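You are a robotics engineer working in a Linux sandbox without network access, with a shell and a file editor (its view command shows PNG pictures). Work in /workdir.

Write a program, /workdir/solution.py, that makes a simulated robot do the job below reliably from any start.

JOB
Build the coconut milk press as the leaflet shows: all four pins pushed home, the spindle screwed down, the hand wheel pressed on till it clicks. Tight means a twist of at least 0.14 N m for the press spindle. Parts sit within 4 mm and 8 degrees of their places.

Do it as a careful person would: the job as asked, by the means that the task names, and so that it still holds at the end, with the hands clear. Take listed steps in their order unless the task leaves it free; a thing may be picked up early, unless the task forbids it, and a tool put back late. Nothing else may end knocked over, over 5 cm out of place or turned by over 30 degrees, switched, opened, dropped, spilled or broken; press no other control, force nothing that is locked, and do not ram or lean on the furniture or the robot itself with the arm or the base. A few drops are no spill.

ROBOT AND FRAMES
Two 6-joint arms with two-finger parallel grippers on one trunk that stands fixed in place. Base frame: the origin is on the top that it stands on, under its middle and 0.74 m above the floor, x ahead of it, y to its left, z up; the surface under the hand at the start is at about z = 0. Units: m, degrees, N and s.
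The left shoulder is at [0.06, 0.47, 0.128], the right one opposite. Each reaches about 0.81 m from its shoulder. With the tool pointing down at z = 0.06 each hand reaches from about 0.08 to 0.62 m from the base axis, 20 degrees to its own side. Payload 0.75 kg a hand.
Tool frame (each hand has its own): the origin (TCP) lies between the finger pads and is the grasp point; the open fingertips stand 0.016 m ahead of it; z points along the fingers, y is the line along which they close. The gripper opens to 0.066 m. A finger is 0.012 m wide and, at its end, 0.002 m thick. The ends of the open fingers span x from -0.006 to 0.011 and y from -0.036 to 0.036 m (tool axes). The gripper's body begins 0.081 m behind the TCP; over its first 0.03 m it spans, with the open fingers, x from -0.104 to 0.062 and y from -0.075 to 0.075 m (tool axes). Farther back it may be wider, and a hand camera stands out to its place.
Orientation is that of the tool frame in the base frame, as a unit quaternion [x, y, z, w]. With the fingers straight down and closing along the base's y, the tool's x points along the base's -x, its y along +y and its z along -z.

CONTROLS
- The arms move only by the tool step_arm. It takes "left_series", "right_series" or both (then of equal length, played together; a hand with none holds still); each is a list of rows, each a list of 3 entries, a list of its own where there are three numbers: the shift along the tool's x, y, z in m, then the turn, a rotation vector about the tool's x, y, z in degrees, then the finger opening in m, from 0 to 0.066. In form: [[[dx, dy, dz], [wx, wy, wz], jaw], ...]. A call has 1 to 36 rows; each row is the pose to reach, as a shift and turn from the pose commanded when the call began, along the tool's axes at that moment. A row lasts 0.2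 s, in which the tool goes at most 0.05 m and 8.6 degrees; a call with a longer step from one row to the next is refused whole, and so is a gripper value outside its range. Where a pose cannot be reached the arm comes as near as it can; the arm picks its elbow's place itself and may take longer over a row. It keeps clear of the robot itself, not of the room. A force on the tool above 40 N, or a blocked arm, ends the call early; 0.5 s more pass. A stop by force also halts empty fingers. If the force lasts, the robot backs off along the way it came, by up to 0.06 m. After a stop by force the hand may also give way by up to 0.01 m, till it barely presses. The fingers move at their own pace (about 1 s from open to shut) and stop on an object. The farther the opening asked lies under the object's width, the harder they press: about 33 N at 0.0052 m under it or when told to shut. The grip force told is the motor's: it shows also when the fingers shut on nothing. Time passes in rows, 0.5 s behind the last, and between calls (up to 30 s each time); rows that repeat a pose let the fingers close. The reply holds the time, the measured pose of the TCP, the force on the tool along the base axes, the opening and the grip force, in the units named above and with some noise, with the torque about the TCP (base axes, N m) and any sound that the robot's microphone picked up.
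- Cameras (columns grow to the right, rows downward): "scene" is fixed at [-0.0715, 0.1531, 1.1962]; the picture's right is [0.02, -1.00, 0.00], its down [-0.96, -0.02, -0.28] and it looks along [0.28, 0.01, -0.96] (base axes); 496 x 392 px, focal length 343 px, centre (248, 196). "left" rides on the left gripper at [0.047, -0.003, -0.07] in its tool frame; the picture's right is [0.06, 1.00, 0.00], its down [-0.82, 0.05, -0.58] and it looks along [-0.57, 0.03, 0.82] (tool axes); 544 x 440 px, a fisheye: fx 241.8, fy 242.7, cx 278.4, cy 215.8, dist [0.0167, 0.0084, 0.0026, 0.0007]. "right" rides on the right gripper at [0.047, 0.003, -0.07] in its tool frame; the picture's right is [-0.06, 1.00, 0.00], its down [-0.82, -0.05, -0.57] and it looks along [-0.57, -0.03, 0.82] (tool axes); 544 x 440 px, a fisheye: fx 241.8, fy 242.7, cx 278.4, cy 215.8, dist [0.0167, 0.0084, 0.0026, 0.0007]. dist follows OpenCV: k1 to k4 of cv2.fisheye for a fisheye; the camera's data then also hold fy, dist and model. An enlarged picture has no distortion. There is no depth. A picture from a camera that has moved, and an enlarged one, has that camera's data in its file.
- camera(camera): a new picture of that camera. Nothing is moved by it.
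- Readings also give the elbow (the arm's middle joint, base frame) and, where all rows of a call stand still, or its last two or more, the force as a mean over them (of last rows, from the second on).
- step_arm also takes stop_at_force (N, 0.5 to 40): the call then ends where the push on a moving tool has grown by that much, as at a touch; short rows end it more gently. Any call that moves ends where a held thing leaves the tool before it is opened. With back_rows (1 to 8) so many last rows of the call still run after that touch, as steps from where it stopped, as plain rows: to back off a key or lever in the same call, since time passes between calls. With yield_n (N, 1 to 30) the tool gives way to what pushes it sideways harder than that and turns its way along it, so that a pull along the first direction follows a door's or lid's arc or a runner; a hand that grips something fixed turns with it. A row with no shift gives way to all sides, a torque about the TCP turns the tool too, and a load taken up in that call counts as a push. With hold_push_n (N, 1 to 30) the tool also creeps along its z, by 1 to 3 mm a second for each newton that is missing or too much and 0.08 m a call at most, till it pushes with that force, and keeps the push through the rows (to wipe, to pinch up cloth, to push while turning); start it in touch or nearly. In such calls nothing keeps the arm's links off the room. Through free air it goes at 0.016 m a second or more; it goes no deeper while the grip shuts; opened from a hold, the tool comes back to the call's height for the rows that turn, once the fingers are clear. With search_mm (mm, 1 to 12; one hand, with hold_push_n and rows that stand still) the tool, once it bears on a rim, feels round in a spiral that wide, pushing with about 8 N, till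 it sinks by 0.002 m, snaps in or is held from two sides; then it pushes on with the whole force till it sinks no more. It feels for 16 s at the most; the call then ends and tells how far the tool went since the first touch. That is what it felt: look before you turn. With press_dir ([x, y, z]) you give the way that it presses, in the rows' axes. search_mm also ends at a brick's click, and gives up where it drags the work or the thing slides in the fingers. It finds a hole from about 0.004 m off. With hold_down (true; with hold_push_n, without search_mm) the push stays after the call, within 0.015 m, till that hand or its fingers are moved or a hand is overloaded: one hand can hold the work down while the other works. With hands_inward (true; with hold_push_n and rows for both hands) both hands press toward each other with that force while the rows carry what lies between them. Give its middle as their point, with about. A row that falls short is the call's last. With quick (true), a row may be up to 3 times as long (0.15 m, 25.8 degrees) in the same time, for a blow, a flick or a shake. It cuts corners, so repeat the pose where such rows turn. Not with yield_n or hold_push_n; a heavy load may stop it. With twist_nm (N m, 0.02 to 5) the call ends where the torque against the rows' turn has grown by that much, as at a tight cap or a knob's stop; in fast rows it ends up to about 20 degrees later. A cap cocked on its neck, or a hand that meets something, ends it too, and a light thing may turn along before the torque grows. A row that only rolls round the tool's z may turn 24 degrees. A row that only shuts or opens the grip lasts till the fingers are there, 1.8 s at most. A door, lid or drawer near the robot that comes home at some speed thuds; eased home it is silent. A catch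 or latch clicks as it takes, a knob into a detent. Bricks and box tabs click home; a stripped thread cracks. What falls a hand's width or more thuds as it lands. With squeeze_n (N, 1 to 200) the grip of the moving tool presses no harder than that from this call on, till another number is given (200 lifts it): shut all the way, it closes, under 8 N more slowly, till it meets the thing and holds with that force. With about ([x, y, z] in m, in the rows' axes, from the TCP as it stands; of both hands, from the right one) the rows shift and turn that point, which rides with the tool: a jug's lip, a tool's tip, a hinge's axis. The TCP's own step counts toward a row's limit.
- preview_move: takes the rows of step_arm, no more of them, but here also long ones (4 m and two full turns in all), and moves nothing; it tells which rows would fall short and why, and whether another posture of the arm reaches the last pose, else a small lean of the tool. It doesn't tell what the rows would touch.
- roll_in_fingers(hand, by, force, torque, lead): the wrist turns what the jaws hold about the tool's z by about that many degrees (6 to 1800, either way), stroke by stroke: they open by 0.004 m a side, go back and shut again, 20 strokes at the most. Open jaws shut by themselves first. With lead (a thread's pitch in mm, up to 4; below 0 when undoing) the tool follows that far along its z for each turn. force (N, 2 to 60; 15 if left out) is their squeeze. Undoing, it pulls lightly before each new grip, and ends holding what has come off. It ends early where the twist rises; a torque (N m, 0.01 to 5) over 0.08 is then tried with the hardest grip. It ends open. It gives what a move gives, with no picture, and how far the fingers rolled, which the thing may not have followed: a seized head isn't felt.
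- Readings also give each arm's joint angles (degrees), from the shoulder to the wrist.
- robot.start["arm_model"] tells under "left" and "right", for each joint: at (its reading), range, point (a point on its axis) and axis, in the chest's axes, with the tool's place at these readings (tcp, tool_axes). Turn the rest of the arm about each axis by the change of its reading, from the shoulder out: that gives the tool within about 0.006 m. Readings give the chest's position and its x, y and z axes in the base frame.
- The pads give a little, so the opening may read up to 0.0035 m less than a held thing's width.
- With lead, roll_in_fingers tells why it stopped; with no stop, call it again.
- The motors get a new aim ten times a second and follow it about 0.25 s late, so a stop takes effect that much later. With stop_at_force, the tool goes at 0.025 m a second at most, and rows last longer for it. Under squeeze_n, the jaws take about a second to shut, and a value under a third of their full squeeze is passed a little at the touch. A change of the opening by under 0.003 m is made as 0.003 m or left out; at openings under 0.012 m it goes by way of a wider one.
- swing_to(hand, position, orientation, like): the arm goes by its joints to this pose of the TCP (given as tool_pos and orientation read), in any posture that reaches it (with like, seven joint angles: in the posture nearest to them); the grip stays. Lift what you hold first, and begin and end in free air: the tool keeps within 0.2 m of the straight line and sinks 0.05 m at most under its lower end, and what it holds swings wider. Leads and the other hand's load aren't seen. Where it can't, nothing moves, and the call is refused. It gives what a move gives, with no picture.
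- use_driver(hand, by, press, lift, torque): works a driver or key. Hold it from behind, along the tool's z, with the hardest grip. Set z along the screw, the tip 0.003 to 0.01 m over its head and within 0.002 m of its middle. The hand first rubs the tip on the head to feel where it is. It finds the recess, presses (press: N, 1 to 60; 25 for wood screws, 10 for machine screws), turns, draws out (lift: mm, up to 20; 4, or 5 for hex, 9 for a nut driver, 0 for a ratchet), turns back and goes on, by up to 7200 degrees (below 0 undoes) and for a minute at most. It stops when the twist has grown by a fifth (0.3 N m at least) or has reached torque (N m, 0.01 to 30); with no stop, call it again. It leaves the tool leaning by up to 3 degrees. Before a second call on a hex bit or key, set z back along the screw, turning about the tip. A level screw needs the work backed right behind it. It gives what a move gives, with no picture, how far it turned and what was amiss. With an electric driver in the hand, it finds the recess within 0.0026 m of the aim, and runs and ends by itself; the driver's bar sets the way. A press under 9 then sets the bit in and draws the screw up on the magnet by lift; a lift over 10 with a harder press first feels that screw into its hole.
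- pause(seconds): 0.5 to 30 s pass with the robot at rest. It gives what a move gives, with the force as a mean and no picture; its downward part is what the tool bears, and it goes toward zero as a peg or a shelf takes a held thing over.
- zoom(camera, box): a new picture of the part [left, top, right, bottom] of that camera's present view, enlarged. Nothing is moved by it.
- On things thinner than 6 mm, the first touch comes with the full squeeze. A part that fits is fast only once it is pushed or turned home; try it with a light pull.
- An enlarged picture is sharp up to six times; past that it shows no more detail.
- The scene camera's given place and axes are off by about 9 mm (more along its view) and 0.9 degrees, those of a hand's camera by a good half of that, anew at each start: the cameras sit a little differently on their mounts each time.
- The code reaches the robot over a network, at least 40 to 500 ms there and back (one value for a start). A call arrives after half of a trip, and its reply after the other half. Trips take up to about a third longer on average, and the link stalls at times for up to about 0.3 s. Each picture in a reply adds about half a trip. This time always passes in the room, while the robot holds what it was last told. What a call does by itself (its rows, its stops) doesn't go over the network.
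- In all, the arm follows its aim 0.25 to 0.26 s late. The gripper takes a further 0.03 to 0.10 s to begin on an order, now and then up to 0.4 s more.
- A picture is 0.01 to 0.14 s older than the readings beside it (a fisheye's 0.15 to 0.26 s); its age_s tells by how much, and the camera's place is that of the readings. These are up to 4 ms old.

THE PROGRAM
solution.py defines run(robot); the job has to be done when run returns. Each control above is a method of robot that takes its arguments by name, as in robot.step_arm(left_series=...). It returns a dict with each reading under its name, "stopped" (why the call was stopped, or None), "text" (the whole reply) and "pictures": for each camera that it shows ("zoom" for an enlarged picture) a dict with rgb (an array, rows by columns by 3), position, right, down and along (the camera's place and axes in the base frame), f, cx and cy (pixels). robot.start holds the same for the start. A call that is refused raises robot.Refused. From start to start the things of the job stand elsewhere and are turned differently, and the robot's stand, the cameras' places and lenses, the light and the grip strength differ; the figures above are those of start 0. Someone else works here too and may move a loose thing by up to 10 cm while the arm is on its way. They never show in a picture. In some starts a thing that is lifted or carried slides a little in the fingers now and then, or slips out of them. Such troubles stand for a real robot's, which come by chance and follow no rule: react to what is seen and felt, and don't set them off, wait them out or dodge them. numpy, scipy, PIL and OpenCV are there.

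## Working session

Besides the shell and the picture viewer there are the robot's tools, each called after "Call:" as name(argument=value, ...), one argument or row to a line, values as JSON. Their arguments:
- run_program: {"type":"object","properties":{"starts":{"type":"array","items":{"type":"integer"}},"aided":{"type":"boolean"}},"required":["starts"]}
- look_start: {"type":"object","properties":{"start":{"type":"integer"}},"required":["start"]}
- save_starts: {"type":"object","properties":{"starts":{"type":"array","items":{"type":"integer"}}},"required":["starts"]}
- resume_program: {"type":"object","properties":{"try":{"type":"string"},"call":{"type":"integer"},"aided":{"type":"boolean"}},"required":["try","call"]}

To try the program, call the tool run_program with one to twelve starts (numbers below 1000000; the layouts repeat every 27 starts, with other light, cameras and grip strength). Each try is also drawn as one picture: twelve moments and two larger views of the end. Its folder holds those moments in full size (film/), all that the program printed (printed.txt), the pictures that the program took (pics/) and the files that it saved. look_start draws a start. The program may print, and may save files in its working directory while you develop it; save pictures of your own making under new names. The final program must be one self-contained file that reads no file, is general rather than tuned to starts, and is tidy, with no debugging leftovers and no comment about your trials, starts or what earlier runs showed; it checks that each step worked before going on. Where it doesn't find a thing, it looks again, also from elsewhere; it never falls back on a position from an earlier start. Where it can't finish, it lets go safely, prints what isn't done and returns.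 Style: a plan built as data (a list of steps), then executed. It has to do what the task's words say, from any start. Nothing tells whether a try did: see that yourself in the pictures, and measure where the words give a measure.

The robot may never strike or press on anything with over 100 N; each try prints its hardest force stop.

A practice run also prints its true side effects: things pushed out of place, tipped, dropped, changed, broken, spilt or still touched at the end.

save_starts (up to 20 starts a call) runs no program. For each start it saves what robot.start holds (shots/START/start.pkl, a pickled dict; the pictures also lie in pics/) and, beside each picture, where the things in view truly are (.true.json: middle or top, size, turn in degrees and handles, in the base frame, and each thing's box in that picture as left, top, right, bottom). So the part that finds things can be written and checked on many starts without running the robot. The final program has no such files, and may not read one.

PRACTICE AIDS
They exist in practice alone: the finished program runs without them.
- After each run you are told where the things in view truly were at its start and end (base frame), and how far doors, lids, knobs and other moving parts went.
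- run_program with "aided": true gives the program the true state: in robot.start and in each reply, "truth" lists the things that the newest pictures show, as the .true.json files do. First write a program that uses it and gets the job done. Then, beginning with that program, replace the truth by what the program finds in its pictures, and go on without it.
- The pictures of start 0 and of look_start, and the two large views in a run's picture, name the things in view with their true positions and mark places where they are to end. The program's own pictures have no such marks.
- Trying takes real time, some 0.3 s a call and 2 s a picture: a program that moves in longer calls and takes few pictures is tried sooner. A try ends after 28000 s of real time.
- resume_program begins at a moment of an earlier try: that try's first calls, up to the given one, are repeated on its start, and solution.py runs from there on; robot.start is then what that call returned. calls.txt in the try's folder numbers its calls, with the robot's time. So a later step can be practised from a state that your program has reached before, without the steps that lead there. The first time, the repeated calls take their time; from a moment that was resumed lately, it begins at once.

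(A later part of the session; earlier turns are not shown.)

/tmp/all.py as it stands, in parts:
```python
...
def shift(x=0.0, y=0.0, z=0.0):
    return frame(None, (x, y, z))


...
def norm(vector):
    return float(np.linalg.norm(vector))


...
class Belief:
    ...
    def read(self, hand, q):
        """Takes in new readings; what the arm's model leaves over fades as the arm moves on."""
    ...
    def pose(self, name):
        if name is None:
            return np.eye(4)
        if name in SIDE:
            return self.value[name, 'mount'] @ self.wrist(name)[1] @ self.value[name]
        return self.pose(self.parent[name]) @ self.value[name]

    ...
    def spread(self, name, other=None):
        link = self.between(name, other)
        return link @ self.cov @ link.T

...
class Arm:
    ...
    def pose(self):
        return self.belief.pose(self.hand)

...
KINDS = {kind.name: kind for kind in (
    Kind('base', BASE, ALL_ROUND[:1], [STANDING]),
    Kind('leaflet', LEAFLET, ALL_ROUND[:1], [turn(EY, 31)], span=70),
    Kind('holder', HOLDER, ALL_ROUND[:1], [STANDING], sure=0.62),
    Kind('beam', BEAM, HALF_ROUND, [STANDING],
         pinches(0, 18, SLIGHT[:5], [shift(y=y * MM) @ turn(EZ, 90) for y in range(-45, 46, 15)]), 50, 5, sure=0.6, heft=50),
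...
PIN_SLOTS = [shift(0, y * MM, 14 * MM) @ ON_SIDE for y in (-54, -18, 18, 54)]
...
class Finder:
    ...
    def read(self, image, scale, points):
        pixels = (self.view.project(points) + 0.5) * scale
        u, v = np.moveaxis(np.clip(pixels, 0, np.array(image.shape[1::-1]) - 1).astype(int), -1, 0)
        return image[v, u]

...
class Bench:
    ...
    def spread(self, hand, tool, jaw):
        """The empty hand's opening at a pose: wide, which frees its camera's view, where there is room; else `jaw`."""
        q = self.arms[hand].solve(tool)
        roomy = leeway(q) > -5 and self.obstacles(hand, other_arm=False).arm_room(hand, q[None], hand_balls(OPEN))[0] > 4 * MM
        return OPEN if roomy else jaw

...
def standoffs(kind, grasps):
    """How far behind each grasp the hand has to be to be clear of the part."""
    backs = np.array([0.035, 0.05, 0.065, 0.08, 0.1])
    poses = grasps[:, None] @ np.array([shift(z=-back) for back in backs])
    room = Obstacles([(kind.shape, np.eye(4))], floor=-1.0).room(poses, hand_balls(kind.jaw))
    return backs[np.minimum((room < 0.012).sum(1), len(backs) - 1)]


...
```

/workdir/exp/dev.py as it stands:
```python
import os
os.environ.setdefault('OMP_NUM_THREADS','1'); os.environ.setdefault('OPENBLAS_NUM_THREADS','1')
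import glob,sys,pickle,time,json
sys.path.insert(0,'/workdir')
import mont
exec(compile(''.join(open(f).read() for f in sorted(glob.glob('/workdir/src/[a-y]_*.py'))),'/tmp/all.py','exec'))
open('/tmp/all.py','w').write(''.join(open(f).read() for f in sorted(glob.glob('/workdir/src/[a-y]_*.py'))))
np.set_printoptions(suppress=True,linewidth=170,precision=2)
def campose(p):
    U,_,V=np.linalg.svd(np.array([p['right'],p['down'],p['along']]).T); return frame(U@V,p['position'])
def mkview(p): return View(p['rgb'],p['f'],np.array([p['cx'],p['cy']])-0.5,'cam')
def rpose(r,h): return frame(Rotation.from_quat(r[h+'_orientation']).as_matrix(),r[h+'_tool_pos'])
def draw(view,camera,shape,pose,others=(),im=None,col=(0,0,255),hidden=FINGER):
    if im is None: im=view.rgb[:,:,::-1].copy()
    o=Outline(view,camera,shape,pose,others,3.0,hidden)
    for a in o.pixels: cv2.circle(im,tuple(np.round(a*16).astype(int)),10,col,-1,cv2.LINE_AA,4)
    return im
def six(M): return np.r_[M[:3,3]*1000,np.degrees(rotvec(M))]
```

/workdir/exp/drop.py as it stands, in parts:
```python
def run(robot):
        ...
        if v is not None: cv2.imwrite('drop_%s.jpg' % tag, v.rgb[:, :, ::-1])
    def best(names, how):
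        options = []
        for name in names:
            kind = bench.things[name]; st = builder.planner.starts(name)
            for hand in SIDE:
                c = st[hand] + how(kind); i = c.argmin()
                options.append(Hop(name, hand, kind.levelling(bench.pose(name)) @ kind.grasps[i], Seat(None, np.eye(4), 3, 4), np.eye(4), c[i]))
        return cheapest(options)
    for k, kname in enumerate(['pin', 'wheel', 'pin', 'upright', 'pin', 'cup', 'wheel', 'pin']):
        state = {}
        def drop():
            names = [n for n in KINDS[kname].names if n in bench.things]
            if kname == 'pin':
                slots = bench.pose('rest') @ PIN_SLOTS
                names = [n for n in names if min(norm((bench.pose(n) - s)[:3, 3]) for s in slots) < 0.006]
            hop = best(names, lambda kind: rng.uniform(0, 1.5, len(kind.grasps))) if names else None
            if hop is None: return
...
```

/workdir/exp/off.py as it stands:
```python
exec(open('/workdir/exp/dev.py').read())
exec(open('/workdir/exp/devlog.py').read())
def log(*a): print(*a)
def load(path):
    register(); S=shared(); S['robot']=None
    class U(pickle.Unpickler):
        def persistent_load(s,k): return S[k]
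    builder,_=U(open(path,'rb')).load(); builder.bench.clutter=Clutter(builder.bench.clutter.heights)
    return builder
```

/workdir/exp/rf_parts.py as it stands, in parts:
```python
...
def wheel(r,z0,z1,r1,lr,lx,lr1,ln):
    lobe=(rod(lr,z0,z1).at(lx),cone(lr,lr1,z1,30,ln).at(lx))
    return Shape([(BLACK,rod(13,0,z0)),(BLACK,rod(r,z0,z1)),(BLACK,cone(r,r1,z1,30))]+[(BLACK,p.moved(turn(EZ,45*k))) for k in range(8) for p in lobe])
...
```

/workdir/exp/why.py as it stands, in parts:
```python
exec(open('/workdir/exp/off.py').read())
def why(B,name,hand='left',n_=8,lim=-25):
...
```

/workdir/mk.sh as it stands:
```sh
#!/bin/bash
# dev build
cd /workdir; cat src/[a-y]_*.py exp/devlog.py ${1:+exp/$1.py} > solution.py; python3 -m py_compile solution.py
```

Call:
run_program(
  starts=[0,3,5,7,9,13],
  aided=true,
)

```text
start 0: the program crashed; ended at 273 s after 89 calls; force stops 0; side effects: none; picture: runs/036_start0/film.png
truly, at the start (base frame, m): steel cup middle [0.164, 0.137, 0.017], turned 15.0 degrees; spouted drip pan middle [0.347, -0.009, 0.011], turned -46.0 degrees; drain disc middle [0.403, -0.174, 0.015], turned 22.0 degrees; perforated sleeve middle [0.179, -0.164, 0.029], turned -28.0 degrees; wooden plunger middle [0.586, 0.549, 0.035], turned 103.0 degrees; pine upright middle [0.566, 0.434, 0.086], turned -36.0 degrees; pine upright middle [0.348, 0.638, 0.086], turned 127.0 degrees; cross beam middle [0.415, 0.362, 0.016], turned -4.0 degrees; cross pin middle [0.211, 0.566, 0.014], turned -69.0 degrees; cross pin middle [0.224, 0.532, 0.014], turned -69.0 degrees; cross pin middle [0.237, 0.499, 0.014], turned -69.0 degrees; cross pin middle [0.25, 0.465, 0.014], turned -69.0 degrees; press spindle middle [0.162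, 0.287, 0.013], turned 162.0 degrees; hand wheel middle [0.396, 0.568, 0.015], turned -165.0 degrees; steel spindle middle [0.385, -0.445, 0.085], turned -90.0 degrees; toothed fin middle [0.253, -0.464, 0.032], turned 180.0 degrees
truly, at the end (base frame, m): steel cup middle [0.164, 0.137, 0.017], turned 15.0 degrees; spouted drip pan middle [0.347, -0.009, 0.011], turned -46.0 degrees; drain disc middle [0.403, -0.174, 0.015], turned 22.0 degrees; perforated sleeve middle [0.179, -0.164, 0.029], turned -28.0 degrees; wooden plunger middle [0.586, 0.549, 0.035], turned 103.0 degrees; pine upright middle [0.566, 0.434, 0.086], turned -36.0 degrees; pine upright middle [0.348, 0.638, 0.086], turned 127.0 degrees; cross beam middle [0.415, 0.362, 0.016], turned -4.0 degrees; cross pin middle [0.211, 0.566, 0.014], turned -69.0 degrees; cross pin middle [0.224, 0.532, 0.014], turned -69.0 degrees; cross pin middle [0.237, 0.499, 0.014], turned -69.0 degrees; cross pin middle [0.25, 0.465, 0.014], turned -69.0 degrees; press spindle middle [0.162, 0.287, 0.013], turned 162.0 degrees; hand wheel middle [0.396, 0.568, 0.015], turned -165.0 degrees; toothed fin middle [0.253, -0.312, 0.032], turned -180.0 degrees; toothed fin middle [0.253, -0.35, 0.032], turned 180.0 degrees
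truly, parts that move: brown mailer right inner wall turns from 90 (shut) to 0 (open) degrees: 0 at the start, 0 to 0 on the way, 0 at the end; brown mailer right wall top turns from 90 (shut) to 0 (open) degrees: 0 at the start, 0 to 0 on the way, 0 at the end
Traceback (most recent call last):
  File "solution.py", line 2806, in run
    persist(builder, drop, 2)
    ~~~~~~~^^^^^^^^^^^^^^^^^^
  File "solution.py", line 2639, in persist
    action()
    ~~~~~~^^
  File "solution.py", line 2794, in drop
    hop = best(names, lambda kind: rng.uniform(0, 1.5, len(kind.grasps))) if names else None
          ~~~~^^^^^^^^^^^^^^^^^^^^^^^^^^^^^^^^^^^^^^^^^^^^^^^^^^^^^^^^^^^
  File "solution.py", line 2786, in best
    return cheapest(options)
  File "solution.py", line 1935, in cheapest
    log('hops', [(h.name, h.hand[0], h.seat.host, round(float(h.cost), 1), round(angle(h.grasp[:3, 2], -EZ))) for h in hops if np.isfinite(h.cost)])  # dev
                                     ^^^^^^^^^^^
AttributeError: 'NoneType' object has no attribute 'host'

start 3: the program crashed; ended at 268 s after 90 calls; force stops 0; side effects: none; picture: runs/036_start3/film.png
truly, at the start (base frame, m): steel cup middle [0.269, -0.087, 0.017], turned 111.0 degrees; spouted drip pan middle [0.434, -0.13, 0.011], turned -90.0 degrees; drain disc middle [0.403, -0.282, 0.015], turned -11.0 degrees; perforated sleeve middle [0.179, -0.247, 0.029], turned 9.0 degrees; wooden plunger middle [0.413, 0.523, 0.035], turned 30.0 degrees; pine upright middle [0.057, 0.224, 0.086], turned 142.0 degrees; pine upright middle [0.111, 0.223, 0.086], turned 149.0 degrees; cross beam middle [0.36, 0.261, 0.016], turned 3.0 degrees; cross pin middle [0.261, 0.486, 0.014], turned -104.0 degrees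; cross pin middle [0.252, 0.451, 0.014], turned -104.0 degrees; cross pin middle [0.243, 0.416, 0.014], turned -104.0 degrees; cross pin middle [0.234, 0.381, 0.014], turned -104.0 degrees; press spindle middle [0.612, 0.375, 0.013], turned -28.0 degrees; hand wheel middle [0.537, 0.551, 0.015], turned 90.0 degrees; steel spindle middle [0.385, -0.545, 0.085], turned -90.0 degrees; brass back plate middle [0.435, -0.395, 0.02], turned 0.0 degrees
truly, at the end (base frame, m): steel cup middle [0.269, -0.087, 0.017], turned 111.0 degrees; spouted drip pan middle [0.434, -0.13, 0.011], turned -90.0 degrees; drain disc middle [0.403, -0.282, 0.015], turned -11.0 degrees; perforated sleeve middle [0.179, -0.247, 0.029], turned 9.0 degrees; wooden plunger middle [0.413, 0.523, 0.035], turned 30.0 degrees; pine upright middle [0.057, 0.224, 0.086], turned 142.0 degrees; pine upright middle [0.111, 0.223, 0.086], turned 149.0 degrees; cross beam middle [0.36, 0.261, 0.016], turned 3.0 degrees; cross pin middle [0.261, 0.486, 0.014], turned -104.0 degrees; cross pin middle [0.252, 0.451, 0.014], turned -104.0 degrees; cross pin middle [0.243, 0.416, 0.014], turned -104.0 degrees; cross pin middle [0.234, 0.381, 0.014], turned -104.0 degrees; press spindle middle [0.612, 0.375, 0.013], turned -28.0 degrees; hand wheel middle [0.537, 0.551, 0.015], turned 90.0 degrees; brown mailer right inner wall middle [0.103, 0.698, 0.002], turned to 0.0 degrees (shut 90.0, open 0.0); brown mailer right wall top middle [0.103, 0.73, 0.002], turned to 0.0 degrees (shut 90.0, open 0.0)
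truly, parts that move: brown mailer right inner wall turns from 90 (shut) to 0 (open) degrees: 0 at the start, 0 to 0 on the way, 0 at the end; brown mailer right wall top turns from 90 (shut) to 0 (open) degrees: 0 at the start, 0 to 0 on the way, 0 at the end
Traceback (most recent call last):
  File "solution.py", line 2806, in run
    persist(builder, drop, 2)
    ~~~~~~~^^^^^^^^^^^^^^^^^^
  File "solution.py", line 2639, in persist
    action()
    ~~~~~~^^
  File "solution.py", line 2794, in drop
    hop = best(names, lambda kind: rng.uniform(0, 1.5, len(kind.grasps))) if names else None
          ~~~~^^^^^^^^^^^^^^^^^^^^^^^^^^^^^^^^^^^^^^^^^^^^^^^^^^^^^^^^^^^
  File "solution.py", line 2786, in best
    return cheapest(options)
  File "solution.py", line 1935, in cheapest
    log('hops', [(h.name, h.hand[0], h.seat.host, round(float(h.cost), 1), round(angle(h.grasp[:3, 2], -EZ))) for h in hops if np.isfinite(h.cost)])  # dev
                                     ^^^^^^^^^^^
AttributeError: 'NoneType' object has no attribute 'host'

start 5: the program crashed; ended at 275 s after 91 calls; force stops 0; side effects: none; picture: runs/036_start5/film.png
truly, at the start (base frame, m): steel cup middle [0.135, 0.037, 0.017], turned 2.0 degrees; spouted drip pan middle [0.359, -0.133, 0.011], turned -73.0 degrees; drain disc middle [0.387, -0.281, 0.015], turned -103.0 degrees; perforated sleeve middle [0.21, -0.163, 0.029], turned -14.0 degrees; wooden plunger middle [0.451, 0.561, 0.035], turned -14.0 degrees; pine upright middle [0.518, 0.153, 0.086], turned 120.0 degrees; pine upright middle [0.468, 0.474, 0.086], turned 115.0 degrees; cross beam middle [0.151, 0.236, 0.016], turned -91.0 degrees; cross pin middle [0.257, 0.451, 0.014], turned -98.0 degrees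; cross pin middle [0.252, 0.415, 0.014], turned -98.0 degrees; cross pin middle [0.248, 0.379, 0.014], turned -98.0 degrees; cross pin middle [0.243, 0.344, 0.014], turned -98.0 degrees; press spindle middle [0.608, 0.255, 0.013], turned -84.0 degrees; hand wheel middle [0.559, 0.449, 0.015], turned -151.0 degrees; steel spindle middle [0.385, -0.545, 0.085], turned -90.0 degrees; brass back plate middle [0.435, -0.395, 0.02], turned 0.0 degrees
truly, at the end (base frame, m): steel cup middle [0.135, 0.037, 0.017], turned 2.0 degrees; spouted drip pan middle [0.359, -0.133, 0.011], turned -73.0 degrees; drain disc middle [0.387, -0.281, 0.015], turned -103.0 degrees; perforated sleeve middle [0.21, -0.163, 0.029], turned -14.0 degrees; wooden plunger middle [0.451, 0.561, 0.035], turned -14.0 degrees; pine upright middle [0.518, 0.153, 0.086], turned 120.0 degrees; pine upright middle [0.468, 0.474, 0.086], turned 115.0 degrees; cross beam middle [0.151, 0.236, 0.016], turned -91.0 degrees; cross pin middle [0.257, 0.451, 0.014], turned -98.0 degrees; cross pin middle [0.252, 0.415, 0.014], turned -98.0 degrees; cross pin middle [0.248, 0.379, 0.014], turned -98.0 degrees; cross pin middle [0.243, 0.344, 0.014], turned -98.0 degrees; press spindle middle [0.608, 0.255, 0.013], turned -84.0 degrees; hand wheel middle [0.559, 0.449, 0.015], turned -151.0 degrees; brown mailer right inner wall middle [0.103, 0.698, 0.002], turned to 0.0 degrees (shut 90.0, open 0.0); brown mailer right wall top middle [0.103, 0.73, 0.002], turned to 0.0 degrees (shut 90.0, open 0.0)
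truly, parts that move: brown mailer right inner wall turns from 90 (shut) to 0 (open) degrees: 0 at the start, 0 to 0 on the way, 0 at the end; brown mailer right wall top turns from 90 (shut) to 0 (open) degrees: 0 at the start, 0 to 0 on the way, 0 at the end
Traceback (most recent call last):
  File "solution.py", line 2806, in run
    persist(builder, drop, 2)
    ~~~~~~~^^^^^^^^^^^^^^^^^^
  File "solution.py", line 2639, in persist
    action()
    ~~~~~~^^
  File "solution.py", line 2794, in drop
    hop = best(names, lambda kind: rng.uniform(0, 1.5, len(kind.grasps))) if names else None
          ~~~~^^^^^^^^^^^^^^^^^^^^^^^^^^^^^^^^^^^^^^^^^^^^^^^^^^^^^^^^^^^
  File "solution.py", line 2786, in best
    return cheapest(options)
  File "solution.py", line 1935, in cheapest
    log('hops', [(h.name, h.hand[0], h.seat.host, round(float(h.cost), 1), round(angle(h.grasp[:3, 2], -EZ))) for h in hops if np.isfinite(h.cost)])  # dev
                                     ^^^^^^^^^^^
AttributeError: 'NoneType' object has no attribute 'host'

start 7: the program crashed; ended at 314 s after 111 calls; force stops 0; side effects: none; picture: runs/036_start7/film.png
truly, at the start (base frame, m): steel cup middle [0.212, 0.11, 0.017], turned -75.0 degrees; spouted drip pan middle [0.437, -0.129, 0.011], turned 104.0 degrees; drain disc middle [0.416, -0.272, 0.015], turned 66.0 degrees; perforated sleeve middle [0.221, -0.182, 0.029], turned -35.0 degrees; wooden plunger middle [0.579, 0.193, 0.035], turned -92.0 degrees; pine upright middle [0.352, 0.545, 0.086], turned -54.0 degrees; pine upright middle [0.342, 0.423, 0.086], turned -128.0 degrees; cross beam middle [0.264, 0.266, 0.016], turned -3.0 degrees; cross pin middle [0.24, 0.466, 0.014], turned -86.0 degrees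; cross pin middle [0.242, 0.43, 0.014], turned -86.0 degrees; cross pin middle [0.245, 0.394, 0.014], turned -86.0 degrees; cross pin middle [0.247, 0.358, 0.014], turned -86.0 degrees; press spindle middle [0.481, 0.059, 0.013], turned 176.0 degrees; hand wheel middle [0.459, 0.471, 0.015], turned -92.0 degrees; upright holder middle [0.42, 0.355, 0.014], turned -90.0 degrees; pin rest middle [0.242, 0.412, 0.01], turned -86.0 degrees
truly, at the end (base frame, m): steel cup middle [0.212, 0.11, 0.017], turned -75.0 degrees; spouted drip pan middle [0.437, -0.129, 0.011], turned 104.0 degrees; drain disc middle [0.416, -0.272, 0.015], turned 66.0 degrees; perforated sleeve middle [0.221, -0.182, 0.029], turned -35.0 degrees; wooden plunger middle [0.579, 0.193, 0.035], turned -92.0 degrees; pine upright middle [0.352, 0.545, 0.086], turned -54.0 degrees; pine upright middle [0.342, 0.423, 0.086], turned -128.0 degrees; cross beam middle [0.264, 0.266, 0.016], turned -3.0 degrees; cross pin middle [0.24, 0.466, 0.014], turned -86.0 degrees; cross pin middle [0.242, 0.43, 0.014], turned -86.0 degrees; cross pin middle [0.245, 0.394, 0.014], turned -86.0 degrees; cross pin middle [0.247, 0.358, 0.014], turned -86.0 degrees; press spindle middle [0.481, 0.059, 0.013], turned 176.0 degrees; hand wheel middle [0.459, 0.471, 0.015], turned -92.0 degrees; brown mailer right front ear middle [0.016, 0.769, 0.002], turned to -0.0 degrees (shut 90.0, open 0.0); brown mailer right inner wall middle [0.103, 0.698, 0.002], turned to 0.0 degrees (shut 90.0, open 0.0)
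truly, parts that move: brown mailer right inner wall turns from 90 (shut) to 0 (open) degrees: 0 at the start, 0 to 0 on the way, 0 at the end; brown mailer right wall top turns from 90 (shut) to 0 (open) degrees: 0 at the start, 0 to 0 on the way, 0 at the end; brown mailer right back ear turns from 90 (shut) to 0 (open) degrees: 0 at the start, 0 to 0 on the way, 0 at the end; brown mailer right front ear turns from 90 (shut) to 0 (open) degrees: -0 at the start, -0 to -0 on the way, -0 at the end
Traceback (most recent call last):
  File "solution.py", line 2806, in run
    persist(builder, drop, 2)
    ~~~~~~~^^^^^^^^^^^^^^^^^^
  File "solution.py", line 2639, in persist
    action()
    ~~~~~~^^
  File "solution.py", line 2794, in drop
    hop = best(names, lambda kind: rng.uniform(0, 1.5, len(kind.grasps))) if names else None
          ~~~~^^^^^^^^^^^^^^^^^^^^^^^^^^^^^^^^^^^^^^^^^^^^^^^^^^^^^^^^^^^
  File "solution.py", line 2786, in best
    return cheapest(options)
  File "solution.py", line 1935, in cheapest
    log('hops', [(h.name, h.hand[0], h.seat.host, round(float(h.cost), 1), round(angle(h.grasp[:3, 2], -EZ))) for h in hops if np.isfinite(h.cost)])  # dev
                                     ^^^^^^^^^^^
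AttributeError: 'NoneType' object has no attribute 'host'

start 9: the program crashed; ended at 262 s after 89 calls; force stops 0; side effects: none; picture: runs/036_start9/film.png
truly, at the start (base frame, m): steel cup middle [0.189, 0.048, 0.017], turned -75.0 degrees; spouted drip pan middle [0.372, -0.127, 0.011], turned 102.0 degrees; drain disc middle [0.406, -0.277, 0.015], turned -123.0 degrees; perforated sleeve middle [0.103, -0.163, 0.029], turned 28.0 degrees; wooden plunger middle [0.158, 0.233, 0.035], turned -92.0 degrees; pine upright middle [0.382, 0.449, 0.086], turned 20.0 degrees; pine upright middle [0.559, 0.178, 0.086], turned 111.0 degrees; cross beam middle [0.636, 0.33, 0.016], turned 99.0 degrees; cross pin middle [0.226, 0.471, 0.014], turned -88.0 degrees; cross pin middle [0.228, 0.435, 0.014], turned -88.0 degrees; cross pin middle [0.229, 0.4, 0.014], turned -88.0 degrees; cross pin middle [0.231, 0.364, 0.014], turned -88.0 degrees; press spindle middle [0.489, 0.146, 0.013], turned -35.0 degrees; hand wheel middle [0.263, 0.267, 0.015], turned 47.0 degrees; upright holder middle [0.42, 0.355, 0.014], turned -90.0 degrees; pin rest middle [0.228, 0.417, 0.01], turned -88.0 degrees
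truly, at the end (base frame, m): steel cup middle [0.189, 0.048, 0.017], turned -75.0 degrees; spouted drip pan middle [0.372, -0.127, 0.011], turned 102.0 degrees; drain disc middle [0.406, -0.277, 0.015], turned -123.0 degrees; perforated sleeve middle [0.103, -0.163, 0.029], turned 28.0 degrees; wooden plunger middle [0.158, 0.233, 0.035], turned -92.0 degrees; pine upright middle [0.382, 0.449, 0.086], turned 20.0 degrees; pine upright middle [0.559, 0.178, 0.086], turned 111.0 degrees; cross beam middle [0.636, 0.33, 0.016], turned 99.0 degrees; cross pin middle [0.226, 0.471, 0.014], turned -88.0 degrees; cross pin middle [0.228, 0.435, 0.014], turned -88.0 degrees; cross pin middle [0.229, 0.4, 0.014], turned -88.0 degrees; cross pin middle [0.231, 0.364, 0.014], turned -88.0 degrees; press spindle middle [0.489, 0.146, 0.013], turned -35.0 degrees; hand wheel middle [0.263, 0.267, 0.015], turned 47.0 degrees; brown mailer right inner wall middle [0.103, 0.698, 0.002], turned to 0.0 degrees (shut 90.0, open 0.0); brown mailer right wall top middle [0.103, 0.73, 0.002], turned to 0.0 degrees (shut 90.0, open 0.0)
truly, parts that move: brown mailer right inner wall turns from 90 (shut) to 0 (open) degrees: 0 at the start, 0 to 0 on the way, 0 at the end; brown mailer right wall top turns from 90 (shut) to 0 (open) degrees: 0 at the start, 0 to 0 on the way, 0 at the end
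Traceback (most recent call last):
  File "solution.py", line 2806, in run
    persist(builder, drop, 2)
    ~~~~~~~^^^^^^^^^^^^^^^^^^
  File "solution.py", line 2639, in persist
    action()
    ~~~~~~^^
  File "solution.py", line 2794, in drop
    hop = best(names, lambda kind: rng.uniform(0, 1.5, len(kind.grasps))) if names else None
          ~~~~^^^^^^^^^^^^^^^^^^^^^^^^^^^^^^^^^^^^^^^^^^^^^^^^^^^^^^^^^^^
  File "solution.py", line 2786, in best
    return cheapest(options)
  File "solution.py", line 1935, in cheapest
    log('hops', [(h.name, h.hand[0], h.seat.host, round(float(h.cost), 1), round(angle(h.grasp[:3, 2], -EZ))) for h in hops if np.isfinite(h.cost)])  # dev
                                     ^^^^^^^^^^^
AttributeError: 'NoneType' object has no attribute 'host'

start 13: the program crashed; ended at 262 s after 89 calls; force stops 0; side effects: none; picture: runs/036_start13/film.png
truly, at the start (base frame, m): steel cup middle [0.211, 0.102, 0.017], turned -89.0 degrees; spouted drip pan middle [0.441, -0.14, 0.011], turned -85.0 degrees; drain disc middle [0.402, -0.279, 0.015], turned -14.0 degrees; perforated sleeve middle [0.241, -0.115, 0.029], turned -138.0 degrees; wooden plunger middle [0.596, 0.313, 0.035], turned 36.0 degrees; pine upright middle [0.477, 0.126, 0.086], turned 15.0 degrees; pine upright middle [0.481, 0.179, 0.086], turned -136.0 degrees; cross beam middle [0.366, 0.257, 0.016], turned 1.0 degrees; cross pin middle [0.162, 0.343, 0.014], turned -82.0 degrees; cross pin middle [0.167, 0.307, 0.014], turned -82.0 degrees; cross pin middle [0.172, 0.272, 0.014], turned -82.0 degrees; cross pin middle [0.177, 0.236, 0.014], turned -82.0 degrees; press spindle middle [0.128, 0.122, 0.013], turned 168.0 degrees; hand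 wheel middle [0.379, 0.536, 0.015], turned -147.0 degrees; upright holder middle [0.42, 0.355, 0.014], turned -90.0 degrees; pin rest middle [0.168, 0.289, 0.01], turned -82.0 degrees
truly, at the end (base frame, m): steel cup middle [0.211, 0.102, 0.017], turned -89.0 degrees; spouted drip pan middle [0.441, -0.14, 0.011], turned -85.0 degrees; drain disc middle [0.402, -0.279, 0.015], turned -14.0 degrees; perforated sleeve middle [0.241, -0.115, 0.029], turned -138.0 degrees; wooden plunger middle [0.596, 0.313, 0.035], turned 36.0 degrees; pine upright middle [0.477, 0.126, 0.086], turned 15.0 degrees; pine upright middle [0.481, 0.179, 0.086], turned -136.0 degrees; cross beam middle [0.366, 0.257, 0.016], turned 1.0 degrees; cross pin middle [0.162, 0.343, 0.014], turned -82.0 degrees; cross pin middle [0.167, 0.307, 0.014], turned -82.0 degrees; cross pin middle [0.172, 0.272, 0.014], turned -82.0 degrees; cross pin middle [0.177, 0.236, 0.014], turned -82.0 degrees; press spindle middle [0.128, 0.122, 0.013], turned 168.0 degrees; hand wheel middle [0.379, 0.536, 0.015], turned -147.0 degrees; brown mailer right inner wall middle [0.103, 0.698, 0.002], turned to 0.0 degrees (shut 90.0, open 0.0); brown mailer right wall top middle [0.103, 0.73, 0.002], turned to 0.0 degrees (shut 90.0, open 0.0)
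truly, parts that move: brown mailer right inner wall turns from 90 (shut) to 0 (open) degrees: 0 at the start, 0 to 0 on the way, 0 at the end; brown mailer right wall top turns from 90 (shut) to 0 (open) degrees: 0 at the start, 0 to 0 on the way, 0 at the end; brown mailer right lid wing turns from 90 (shut) to 0 (open) degrees: 0 at the start, 0 to 0 on the way, 0 at the end
Traceback (most recent call last):
  File "solution.py", line 2806, in run
    persist(builder, drop, 2)
    ~~~~~~~^^^^^^^^^^^^^^^^^^
  File "solution.py", line 2639, in persist
    action()
    ~~~~~~^^
  File "solution.py", line 2794, in drop
    hop = best(names, lambda kind: rng.uniform(0, 1.5, len(kind.grasps))) if names else None
          ~~~~^^^^^^^^^^^^^^^^^^^^^^^^^^^^^^^^^^^^^^^^^^^^^^^^^^^^^^^^^^^
  File "solution.py", line 2786, in best
    return cheapest(options)
  File "solution.py", line 1935, in cheapest
    log('hops', [(h.name, h.hand[0], h.seat.host, round(float(h.cost), 1), round(angle(h.grasp[:3, 2], -EZ))) for h in hops if np.isfinite(h.cost)])  # dev
                                     ^^^^^^^^^^^
AttributeError: 'NoneType' object has no attribute 'host'
```

```bash
cd /workdir && sed -i 's/kind.grasps\[i\], None, None, c\[i\]/kind.grasps[i], Seat(None, np.eye(4), 3, 4), np.eye(4), c[i]/' exp/drop.py && ./mk.sh drop && cat > /tmp/t3.py <<'EOF'
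exec(open('/workdir/exp/off.py').read())
builder=load('/workdir/runs/036_start0/cp_0.pkl'); bench=builder.bench; rng=np.random.default_rng(0)
src=open('/workdir/exp/drop.py').read()
import textwrap
exec(textwrap.dedent(src[src.index('    def best'):src.index('    for k, kname')]))
for kname in ('pin','wheel','upright','cup'):
    names=[n for n in KINDS[kname].names if n in bench.things]
    if kname=='pin':
        slots = bench.pose('rest') @ PIN_SLOTS
        names = [n for n in names if min(norm((bench.pose(n) - s)[:3, 3]) for s in slots) < 0.006]
    hop=best(names, lambda kind: rng.uniform(0, 1.5, len(kind.grasps)))
    k=bench.things[hop.name]; back = shift(z=-standoffs(k, hop.grasp[None])[0])
    print(hop.name, bench.spread(hop.hand, bench.pose(hop.name)@hop.grasp@back, k.jaw))
EOF
python3 /tmp/t3.py | cut -c1-200
```

```text
hops [('pin 1', 'l', None, 2.9, 60), ('pin 2', 'l', None, 2.2, 80), ('pin 3', 'l', None, 2.3, 80), ('pin 4', 'l', None, 2.4, 80)]
pin 2 0.066
hops [('wheel', 'l', None, 0.6, 10)]
wheel 0.066
hops [('upright 1', 'l', None, 0.6, 20), ('upright 2', 'l', None, 0.3, 10)]
upright 2 0.066
hops [('cup', 'l', None, 0.5, 10), ('cup', 'r', None, 1.5, 30)]
cup 0.066
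```

Call:
run_program(
  starts=[0,3,5,7,13],
  aided=true,
)

```text
start 0: the program ran to its end; ended at 691 s after 343 calls; force stops 0; side effects: none; picture: runs/037_start0/film.png
truly, at the start (base frame, m): steel cup middle [0.164, 0.137, 0.017], turned 15.0 degrees; spouted drip pan middle [0.347, -0.009, 0.011], turned -46.0 degrees; drain disc middle [0.403, -0.174, 0.015], turned 22.0 degrees; perforated sleeve middle [0.179, -0.164, 0.029], turned -28.0 degrees; wooden plunger middle [0.586, 0.549, 0.035], turned 103.0 degrees; pine upright middle [0.566, 0.434, 0.086], turned -36.0 degrees; pine upright middle [0.348, 0.638, 0.086], turned 127.0 degrees; cross beam middle [0.415, 0.362, 0.016], turned -4.0 degrees; cross pin middle [0.211, 0.566, 0.014], turned -69.0 degrees; cross pin middle [0.224, 0.532, 0.014], turned -69.0 degrees; cross pin middle [0.237, 0.499, 0.014], turned -69.0 degrees; cross pin middle [0.25, 0.465, 0.014], turned -69.0 degrees; press spindle middle [0.162, 0.287, 0.013], turned 162.0 degrees; hand wheel middle [0.396, 0.568, 0.015], turned -165.0 degrees; steel spindle middle [0.385, -0.445, 0.085], turned -90.0 degrees; toothed fin middle [0.253, -0.464, 0.032], turned 180.0 degrees
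truly, at the end (base frame, m): steel cup middle [0.174, 0.134, 0.017], turned 13.0 degrees; spouted drip pan middle [0.347, -0.009, 0.011], turned -46.0 degrees; drain disc middle [0.403, -0.174, 0.015], turned 22.0 degrees; perforated sleeve middle [0.179, -0.164, 0.029], turned -28.0 degrees; wooden plunger middle [0.586, 0.549, 0.035], turned 103.0 degrees; pine upright middle [0.566, 0.434, 0.086], turned -36.0 degrees; pine upright middle [0.349, 0.637, 0.086], turned 127.0 degrees; cross beam middle [0.415, 0.362, 0.016], turned -4.0 degrees; cross pin middle [0.211, 0.565, 0.014], turned -68.0 degrees; cross pin middle [0.224, 0.532, 0.014], turned -68.0 degrees; cross pin middle [0.238, 0.499, 0.014], turned -67.0 degrees; cross pin middle [0.25, 0.465, 0.014], turned -68.0 degrees; press spindle middle [0.162, 0.287, 0.013], turned 162.0 degrees; hand wheel middle [0.414, 0.566, 0.019], turned -160.0 degrees; brown mailer right inner wall middle [0.103, 0.798, 0.002], turned to 0.0 degrees (shut 90.0, open 0.0); coconut candy carton middle [0.215, 0.695, 0.016], turned -2.0 degrees
truly, parts that move: brown mailer right inner wall turns from 90 (shut) to 0 (open) degrees: 0 at the start, 0 to 0 on the way, 0 at the end; brown mailer right wall top turns from 90 (shut) to 0 (open) degrees: 0 at the start, 0 to 0 on the way, 0 at the end; brown mailer right front ear turns from 90 (shut) to 0 (open) degrees: -0 at the start, -0 to -0 on the way, -0 at the end

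start 3: the program ran to its end; ended at 720 s after 354 calls; force stops 0; side effects: none; picture: runs/037_start3/film.png
truly, at the start (base frame, m): steel cup middle [0.269, -0.087, 0.017], turned 111.0 degrees; spouted drip pan middle [0.434, -0.13, 0.011], turned -90.0 degrees; drain disc middle [0.403, -0.282, 0.015], turned -11.0 degrees; perforated sleeve middle [0.179, -0.247, 0.029], turned 9.0 degrees; wooden plunger middle [0.413, 0.523, 0.035], turned 30.0 degrees; pine upright middle [0.057, 0.224, 0.086], turned 142.0 degrees; pine upright middle [0.111, 0.223, 0.086], turned 149.0 degrees; cross beam middle [0.36, 0.261, 0.016], turned 3.0 degrees; cross pin middle [0.261, 0.486, 0.014], turned -104.0 degrees; cross pin middle [0.252, 0.451, 0.014], turned -104.0 degrees; cross pin middle [0.243, 0.416, 0.014], turned -104.0 degrees; cross pin middle [0.234, 0.381, 0.014], turned -104.0 degrees; press spindle middle [0.612, 0.375, 0.013], turned -28.0 degrees; hand wheel middle [0.537, 0.551, 0.015], turned 90.0 degrees; steel spindle middle [0.385, -0.545, 0.085], turned -90.0 degrees; brass back plate middle [0.435, -0.395, 0.02], turned 0.0 degrees
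truly, at the end (base frame, m): steel cup middle [0.247, -0.085, 0.017], turned 108.0 degrees; spouted drip pan middle [0.434, -0.13, 0.011], turned -90.0 degrees; drain disc middle [0.403, -0.282, 0.015], turned -11.0 degrees; perforated sleeve middle [0.179, -0.247, 0.029], turned 9.0 degrees; wooden plunger middle [0.413, 0.523, 0.035], turned 30.0 degrees; pine upright middle [0.057, 0.225, 0.086], turned 142.0 degrees; pine upright middle [0.111, 0.223, 0.086], turned 149.0 degrees; cross beam middle [0.36, 0.261, 0.016], turned 3.0 degrees; cross pin middle [0.262, 0.485, 0.014], turned -103.0 degrees; cross pin middle [0.252, 0.45, 0.014], turned -105.0 degrees; cross pin middle [0.242, 0.415, 0.014], turned -104.0 degrees; cross pin middle [0.233, 0.381, 0.014], turned -104.0 degrees; press spindle middle [0.612, 0.375, 0.013], turned -28.0 degrees; hand wheel middle [0.523, 0.541, 0.019], turned 98.0 degrees; brown mailer right inner wall middle [0.103, 0.698, 0.002], turned to 0.0 degrees (shut 90.0, open 0.0); brown mailer right wall top middle [0.103, 0.73, 0.002], turned to 0.0 degrees (shut 90.0, open 0.0)
truly, parts that move: brown mailer right inner wall turns from 90 (shut) to 0 (open) degrees: 0 at the start, 0 to 0 on the way, 0 at the end; brown mailer right wall top turns from 90 (shut) to 0 (open) degrees: 0 at the start, 0 to 0 on the way, 0 at the end; brown mailer right front ear turns from 90 (shut) to 0 (open) degrees: -0 at the start, -0 to -0 on the way, -0 at the end

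start 5: the program ran to its end; ended at 704 s after 341 calls; force stops 0; side effects: none; picture: runs/037_start5/film.png
truly, at the start (base frame, m): steel cup middle [0.135, 0.037, 0.017], turned 2.0 degrees; spouted drip pan middle [0.359, -0.133, 0.011], turned -73.0 degrees; drain disc middle [0.387, -0.281, 0.015], turned -103.0 degrees; perforated sleeve middle [0.21, -0.163, 0.029], turned -14.0 degrees; wooden plunger middle [0.451, 0.561, 0.035], turned -14.0 degrees; pine upright middle [0.518, 0.153, 0.086], turned 120.0 degrees; pine upright middle [0.468, 0.474, 0.086], turned 115.0 degrees; cross beam middle [0.151, 0.236, 0.016], turned -91.0 degrees; cross pin middle [0.257, 0.451, 0.014], turned -98.0 degrees; cross pin middle [0.252, 0.415, 0.014], turned -98.0 degrees; cross pin middle [0.248, 0.379, 0.014], turned -98.0 degrees; cross pin middle [0.243, 0.344, 0.014], turned -98.0 degrees; press spindle middle [0.608, 0.255, 0.013], turned -84.0 degrees; hand wheel middle [0.559, 0.449, 0.015], turned -151.0 degrees; steel spindle middle [0.385, -0.545, 0.085], turned -90.0 degrees; brass back plate middle [0.435, -0.395, 0.02], turned 0.0 degrees
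truly, at the end (base frame, m): steel cup middle [0.131, 0.031, 0.017], turned 3.0 degrees; spouted drip pan middle [0.359, -0.133, 0.011], turned -73.0 degrees; drain disc middle [0.387, -0.281, 0.015], turned -103.0 degrees; perforated sleeve middle [0.21, -0.163, 0.029], turned -14.0 degrees; wooden plunger middle [0.451, 0.561, 0.035], turned -14.0 degrees; pine upright middle [0.518, 0.153, 0.086], turned 120.0 degrees; pine upright middle [0.556, 0.516, 0.013], turned 116.0 degrees; cross beam middle [0.151, 0.236, 0.016], turned -91.0 degrees; cross pin middle [0.256, 0.452, 0.014], turned -97.0 degrees; cross pin middle [0.251, 0.416, 0.014], turned -99.0 degrees; cross pin middle [0.247, 0.38, 0.014], turned -97.0 degrees; cross pin middle [0.243, 0.345, 0.014], turned -97.0 degrees; press spindle middle [0.608, 0.255, 0.013], turned -84.0 degrees; hand wheel middle [0.56, 0.448, 0.015], turned -150.0 degrees; brown mailer right inner wall middle [0.103, 0.698, 0.002], turned to 0.0 degrees (shut 90.0, open 0.0); brown mailer right wall top middle [0.103, 0.73, 0.002], turned to 0.0 degrees (shut 90.0, open 0.0)
truly, parts that move: brown mailer right inner wall turns from 90 (shut) to 0 (open) degrees: 0 at the start, 0 to 0 on the way, 0 at the end; brown mailer right wall top turns from 90 (shut) to 0 (open) degrees: 0 at the start, 0 to 0 on the way, 0 at the end; brown mailer right outer wall turns from 90 (shut) to 0 (open) degrees: -0 at the start, -0 to -0 on the way, -0 at the end; brown mailer right lid wing turns from 90 (shut) to 0 (open) degrees: 0 at the start, 0 to 0 on the way, 0 at the end

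start 7: the program ran to its end; ended at 832 s after 379 calls; force stops 0; side effects: none; picture: runs/037_start7/film.png
truly, at the start (base frame, m): steel cup middle [0.212, 0.11, 0.017], turned -75.0 degrees; spouted drip pan middle [0.437, -0.129, 0.011], turned 104.0 degrees; drain disc middle [0.416, -0.272, 0.015], turned 66.0 degrees; perforated sleeve middle [0.221, -0.182, 0.029], turned -35.0 degrees; wooden plunger middle [0.579, 0.193, 0.035], turned -92.0 degrees; pine upright middle [0.352, 0.545, 0.086], turned -54.0 degrees; pine upright middle [0.342, 0.423, 0.086], turned -128.0 degrees; cross beam middle [0.264, 0.266, 0.016], turned -3.0 degrees; cross pin middle [0.24, 0.466, 0.014], turned -86.0 degrees; cross pin middle [0.242, 0.43, 0.014], turned -86.0 degrees; cross pin middle [0.245, 0.394, 0.014], turned -86.0 degrees; cross pin middle [0.247, 0.358, 0.014], turned -86.0 degrees; press spindle middle [0.481, 0.059, 0.013], turned 176.0 degrees; hand wheel middle [0.459, 0.471, 0.015], turned -92.0 degrees; upright holder middle [0.42, 0.355, 0.014], turned -90.0 degrees; pin rest middle [0.242, 0.412, 0.01], turned -86.0 degrees
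truly, at the end (base frame, m): steel cup middle [0.213, 0.117, 0.017], turned -72.0 degrees; spouted drip pan middle [0.437, -0.129, 0.011], turned 104.0 degrees; drain disc middle [0.416, -0.272, 0.015], turned 66.0 degrees; perforated sleeve middle [0.221, -0.182, 0.029], turned -35.0 degrees; wooden plunger middle [0.579, 0.193, 0.035], turned -92.0 degrees; pine upright middle [0.352, 0.545, 0.086], turned -54.0 degrees; pine upright middle [0.341, 0.422, 0.086], turned -129.0 degrees; cross beam middle [0.264, 0.266, 0.016], turned -3.0 degrees; cross pin middle [0.239, 0.468, 0.014], turned -86.0 degrees; cross pin middle [0.242, 0.432, 0.014], turned -86.0 degrees; cross pin middle [0.243, 0.395, 0.014], turned -86.0 degrees; cross pin middle [0.247, 0.36, 0.014], turned -86.0 degrees; press spindle middle [0.481, 0.059, 0.013], turned 176.0 degrees; hand wheel middle [0.473, 0.483, 0.019], turned -77.0 degrees; brown mailer right wall top middle [0.103, 0.73, 0.002], turned to 0.0 degrees (shut 90.0, open 0.0); brown mailer right inner wall middle [0.103, 0.698, 0.002], turned to 0.0 degrees (shut 90.0, open 0.0)
truly, parts that move: brown mailer right inner wall turns from 90 (shut) to 0 (open) degrees: 0 at the start, 0 to 0 on the way, 0 at the end; brown mailer right wall top turns from 90 (shut) to 0 (open) degrees: 0 at the start, 0 to 0 on the way, 0 at the end; brown mailer right lid wing turns from 90 (shut) to 0 (open) degrees: 0 at the start, 0 to 0 on the way, 0 at the end; brown mailer right front ear turns from 90 (shut) to 0 (open) degrees: -0 at the start, -0 to -0 on the way, -0 at the end

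start 13: the program ran to its end; ended at 662 s after 322 calls; force stops 0; side effects: none; picture: runs/037_start13/film.png
truly, at the start (base frame, m): steel cup middle [0.211, 0.102, 0.017], turned -89.0 degrees; spouted drip pan middle [0.441, -0.14, 0.011], turned -85.0 degrees; drain disc middle [0.402, -0.279, 0.015], turned -14.0 degrees; perforated sleeve middle [0.241, -0.115, 0.029], turned -138.0 degrees; wooden plunger middle [0.596, 0.313, 0.035], turned 36.0 degrees; pine upright middle [0.477, 0.126, 0.086], turned 15.0 degrees; pine upright middle [0.481, 0.179, 0.086], turned -136.0 degrees; cross beam middle [0.366, 0.257, 0.016], turned 1.0 degrees; cross pin middle [0.162, 0.343, 0.014], turned -82.0 degrees; cross pin middle [0.167, 0.307, 0.014], turned -82.0 degrees; cross pin middle [0.172, 0.272, 0.014], turned -82.0 degrees; cross pin middle [0.177, 0.236, 0.014], turned -82.0 degrees; press spindle middle [0.128, 0.122, 0.013], turned 168.0 degrees; hand wheel middle [0.379, 0.536, 0.015], turned -147.0 degrees; upright holder middle [0.42, 0.355, 0.014], turned -90.0 degrees; pin rest middle [0.168, 0.289, 0.01], turned -82.0 degrees
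truly, at the end (base frame, m): steel cup middle [0.232, 0.054, 0.017], turned -90.0 degrees; spouted drip pan middle [0.441, -0.14, 0.011], turned -85.0 degrees; drain disc middle [0.402, -0.279, 0.015], turned -14.0 degrees; perforated sleeve middle [0.241, -0.115, 0.029], turned -138.0 degrees; wooden plunger middle [0.596, 0.313, 0.035], turned 36.0 degrees; pine upright middle [0.477, 0.126, 0.086], turned 15.0 degrees; pine upright middle [0.48, 0.18, 0.086], turned -136.0 degrees; cross beam middle [0.366, 0.257, 0.016], turned 1.0 degrees; cross pin middle [0.161, 0.345, 0.014], turned -81.0 degrees; cross pin middle [0.166, 0.31, 0.014], turned -81.0 degrees; cross pin middle [0.174, 0.275, 0.014], turned -83.0 degrees; cross pin middle [0.177, 0.239, 0.014], turned -81.0 degrees; press spindle middle [0.128, 0.122, 0.013], turned 168.0 degrees; hand wheel middle [0.36, 0.533, 0.019], turned -146.0 degrees; brown mailer right inner wall middle [0.103, 0.698, 0.002], turned to 0.0 degrees (shut 90.0, open 0.0); brown mailer right wall top middle [0.103, 0.73, 0.002], turned to 0.0 degrees (shut 90.0, open 0.0)
truly, parts that move: brown mailer right inner wall turns from 90 (shut) to 0 (open) degrees: 0 at the start, 0 to 0 on the way, 0 at the end; brown mailer right wall top turns from 90 (shut) to 0 (open) degrees: 0 at the start, 0 to 0 on the way, 0 at the end; brown mailer right lid wing turns from 90 (shut) to 0 (open) degrees: 0 at the start, 0 to 0 on the way, 0 at the end; brown mailer right front ear turns from 90 (shut) to 0 (open) degrees: -0 at the start, -0 to -0 on the way, -0 at the end; brown mailer right back ear turns from 90 (shut) to 0 (open) degrees: 0 at the start, 0 to 0 on the way, 0 at the end
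Trouble: the cup is not where it was.
```

```bash
cd /workdir && for s in 0 3 5 7 13; do echo "== $s"; grep -E "DROPPED|MISSING \[.+\]|TROUBLE|FOUND|TRUTH (hand wheel|pine)" runs/037_start$s/log.txt | awk '$1>112' | grep -v "FOUND pin" | cut -c1-120; done; python3 - <<'EOF'
import cv2,glob,numpy as np
ims=[cv2.resize(cv2.imread(f),(372,294)) for s in (0,3,5,7,13) for f in sorted(glob.glob('/workdir/runs/037_start%d/drop_*wheel.jpg'%s))]
print(len(ims))
while len(ims)%4: ims.append(ims[0]*0)
cv2.imwrite('/tmp/a.png',np.vstack([np.hstack(ims[i:i+4]) for i in range(0,len(ims),4)]))
EOF
```

```text
== 0
129 DROPPED 1 wheel h 36 [401.  569.4  15.1]
134 TRUTH hand wheel [0.396, 0.568, 0.015] -164.0 0
145 FOUND wheel [400.8 568.6   0.    0.   -0.1   4.1]
156 DROPPED 2 pin 4 h 42 [215.  567.4  14.9]
186 DROPPED 3 upright 2 h 23 [353.6 638.3  86.7]
190 TRUTH pine upright [0.566, 0.434, 0.086] -36.0 0
190 TRUTH pine upright [0.349, 0.637, 0.086] 127.0 0
201 FOUND upright 2 [353.5 638.2   0.2  -0.    0.   36.2]
213 DROPPED 4 pin 1 h 27 [253.2 467.7  14.9]
240 DROPPED 5 cup h 29 [165.3 138.3  16.6]
256 FOUND cup [175.4 135.6  -0.1  -0.   -0.   -0.5]
267 DROPPED 6 wheel h 30 [401.1 568.7  15.1]
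272 TRUTH hand wheel [0.414, 0.566, 0.019] -160.0 44
316 MISSING ['wheel']
328 DROPPED 7 pin 2 h 37 [240.4 501.5  14.9]
== 3
135 DROPPED 1 wheel h 26 [532.6 554.3  14.9]
140 TRUTH hand wheel [0.523, 0.541, 0.019] 98.0 44
194 MISSING ['wheel']
207 DROPPED 2 pin 3 h 21 [247.  450.9  15.2]
238 DROPPED 3 upright 2 h 39 [ 53.7 225.6  87.2]
243 TRUTH pine upright [0.057, 0.225, 0.086] 142.0 0
243 TRUTH pine upright [0.111, 0.223, 0.086] 149.0 0
265 FOUND upright 2 [ 54.6 225.6   0.7  -0.2   0.   53.1]
274 DROPPED 4 pin 2 h 39 [238.8 417.9  14.4]
305 DROPPED 5 cup h 38 [267.7 -84.7  16.3]
324 FOUND cup [245.5 -83.6  -0.1   0.   -0.   -0.5]
335 DROPPED 7 pin 1 h 29 [230.2 381.5  14.6]
== 5
133 DROPPED 1 wheel h 25 [563.5 447.2  14.8]
138 TRUTH hand wheel [0.561, 0.448, 0.015] -151.0 0
152 FOUND wheel [565.5 446.2  -0.1   0.    0.  -27.2]
165 DROPPED 2 pin 3 h 36 [256.  413.2  15.1]
196 DROPPED 3 upright 2 h 33 [472.9 472.1  86.4]
200 TRUTH pine upright [0.518, 0.153, 0.086] 120.0 0
200 TRUTH pine upright [0.556, 0.516, 0.013] 116.0 90
214 FOUND upright 2 [483.2 476.7  12.8 -19.7  88.3  19.7]
227 DROPPED 4 pin 2 h 36 [251.5 377.5  14.9]
260 DROPPED 5 cup h 36 [137.2  36.8  17. ]
279 FOUND cup [132.7  30.4   0.   -0.    0.1  -0.5]
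291 DROPPED 6 wheel h 22 [565.6 446.1  14.9]
296 TRUTH hand wheel [0.56, 0.448, 0.015] -150.0 0
310 FOUND wheel [565.1 446.2  -0.1   0.    0.  -26.8]
322 DROPPED 7 pin 4 h 27 [260.9 449.2  15.1]
== 7
135 DROPPED 1 wheel h 20 [453.5 472.6  15.2]
140 TRUTH hand wheel [0.457, 0.471, 0.015] -92.0 0
154 FOUND wheel [452.6 473.   -0.2  -0.    0.  -13.2]
166 DROPPED 2 pin 1 h 30 [240.8 357.2  15.1]
197 DROPPED 3 upright 1 h 25 [337.  423.8  86.1]
202 TRUTH pine upright [0.352, 0.545, 0.086] -54.0 0
202 TRUTH pine upright [0.341, 0.422, 0.086] -129.0 0
216 FOUND upright 1 [346.6 545.9   0.1   0.    0.1  35.1]
226 DROPPED 4 pin 1 h 30 [243.3 358.6  14.9]
257 DROPPED 5 cup h 21 [207.6 109.1  17.1]
276 FOUND cup [208.3 116.4  -0.1   0.1  -0.   -0.5]
288 DROPPED 6 wheel h 43 [452.5 472.8  14.7]
293 TRUTH hand wheel [0.473, 0.483, 0.019] -77.0 44
346 MISSING ['wheel']
360 DROPPED 7 pin 2 h 31 [239.  395.1  14.4]
== 13
133 DROPPED 1 wheel h 32 [367.5 543.7  15. ]
137 TRUTH hand wheel [0.36, 0.533, 0.019] -146.0 44
189 MISSING ['wheel']
202 DROPPED 2 pin 1 h 23 [170.7 238.4  14.5]
232 DROPPED 3 upright 2 h 40 [475.6 187.   86.3]
237 TRUTH pine upright [0.477, 0.126, 0.086] 15.0 0
237 TRUTH pine upright [0.48, 0.18, 0.086] -136.0 0
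257 FOUND upright 2 [474.4 188.8   0.6   0.    0.  -44.8]
268 DROPPED 4 pin 2 h 45 [166.6 274.   14.9]
291 TROUBLE the cup is not where it was
302 DROPPED 7 pin 1 h 40 [169.3 239.1  14.9]
322 FOUND cup [229.   57.3  -0.2   0.1   0.   -0.5]
8
```

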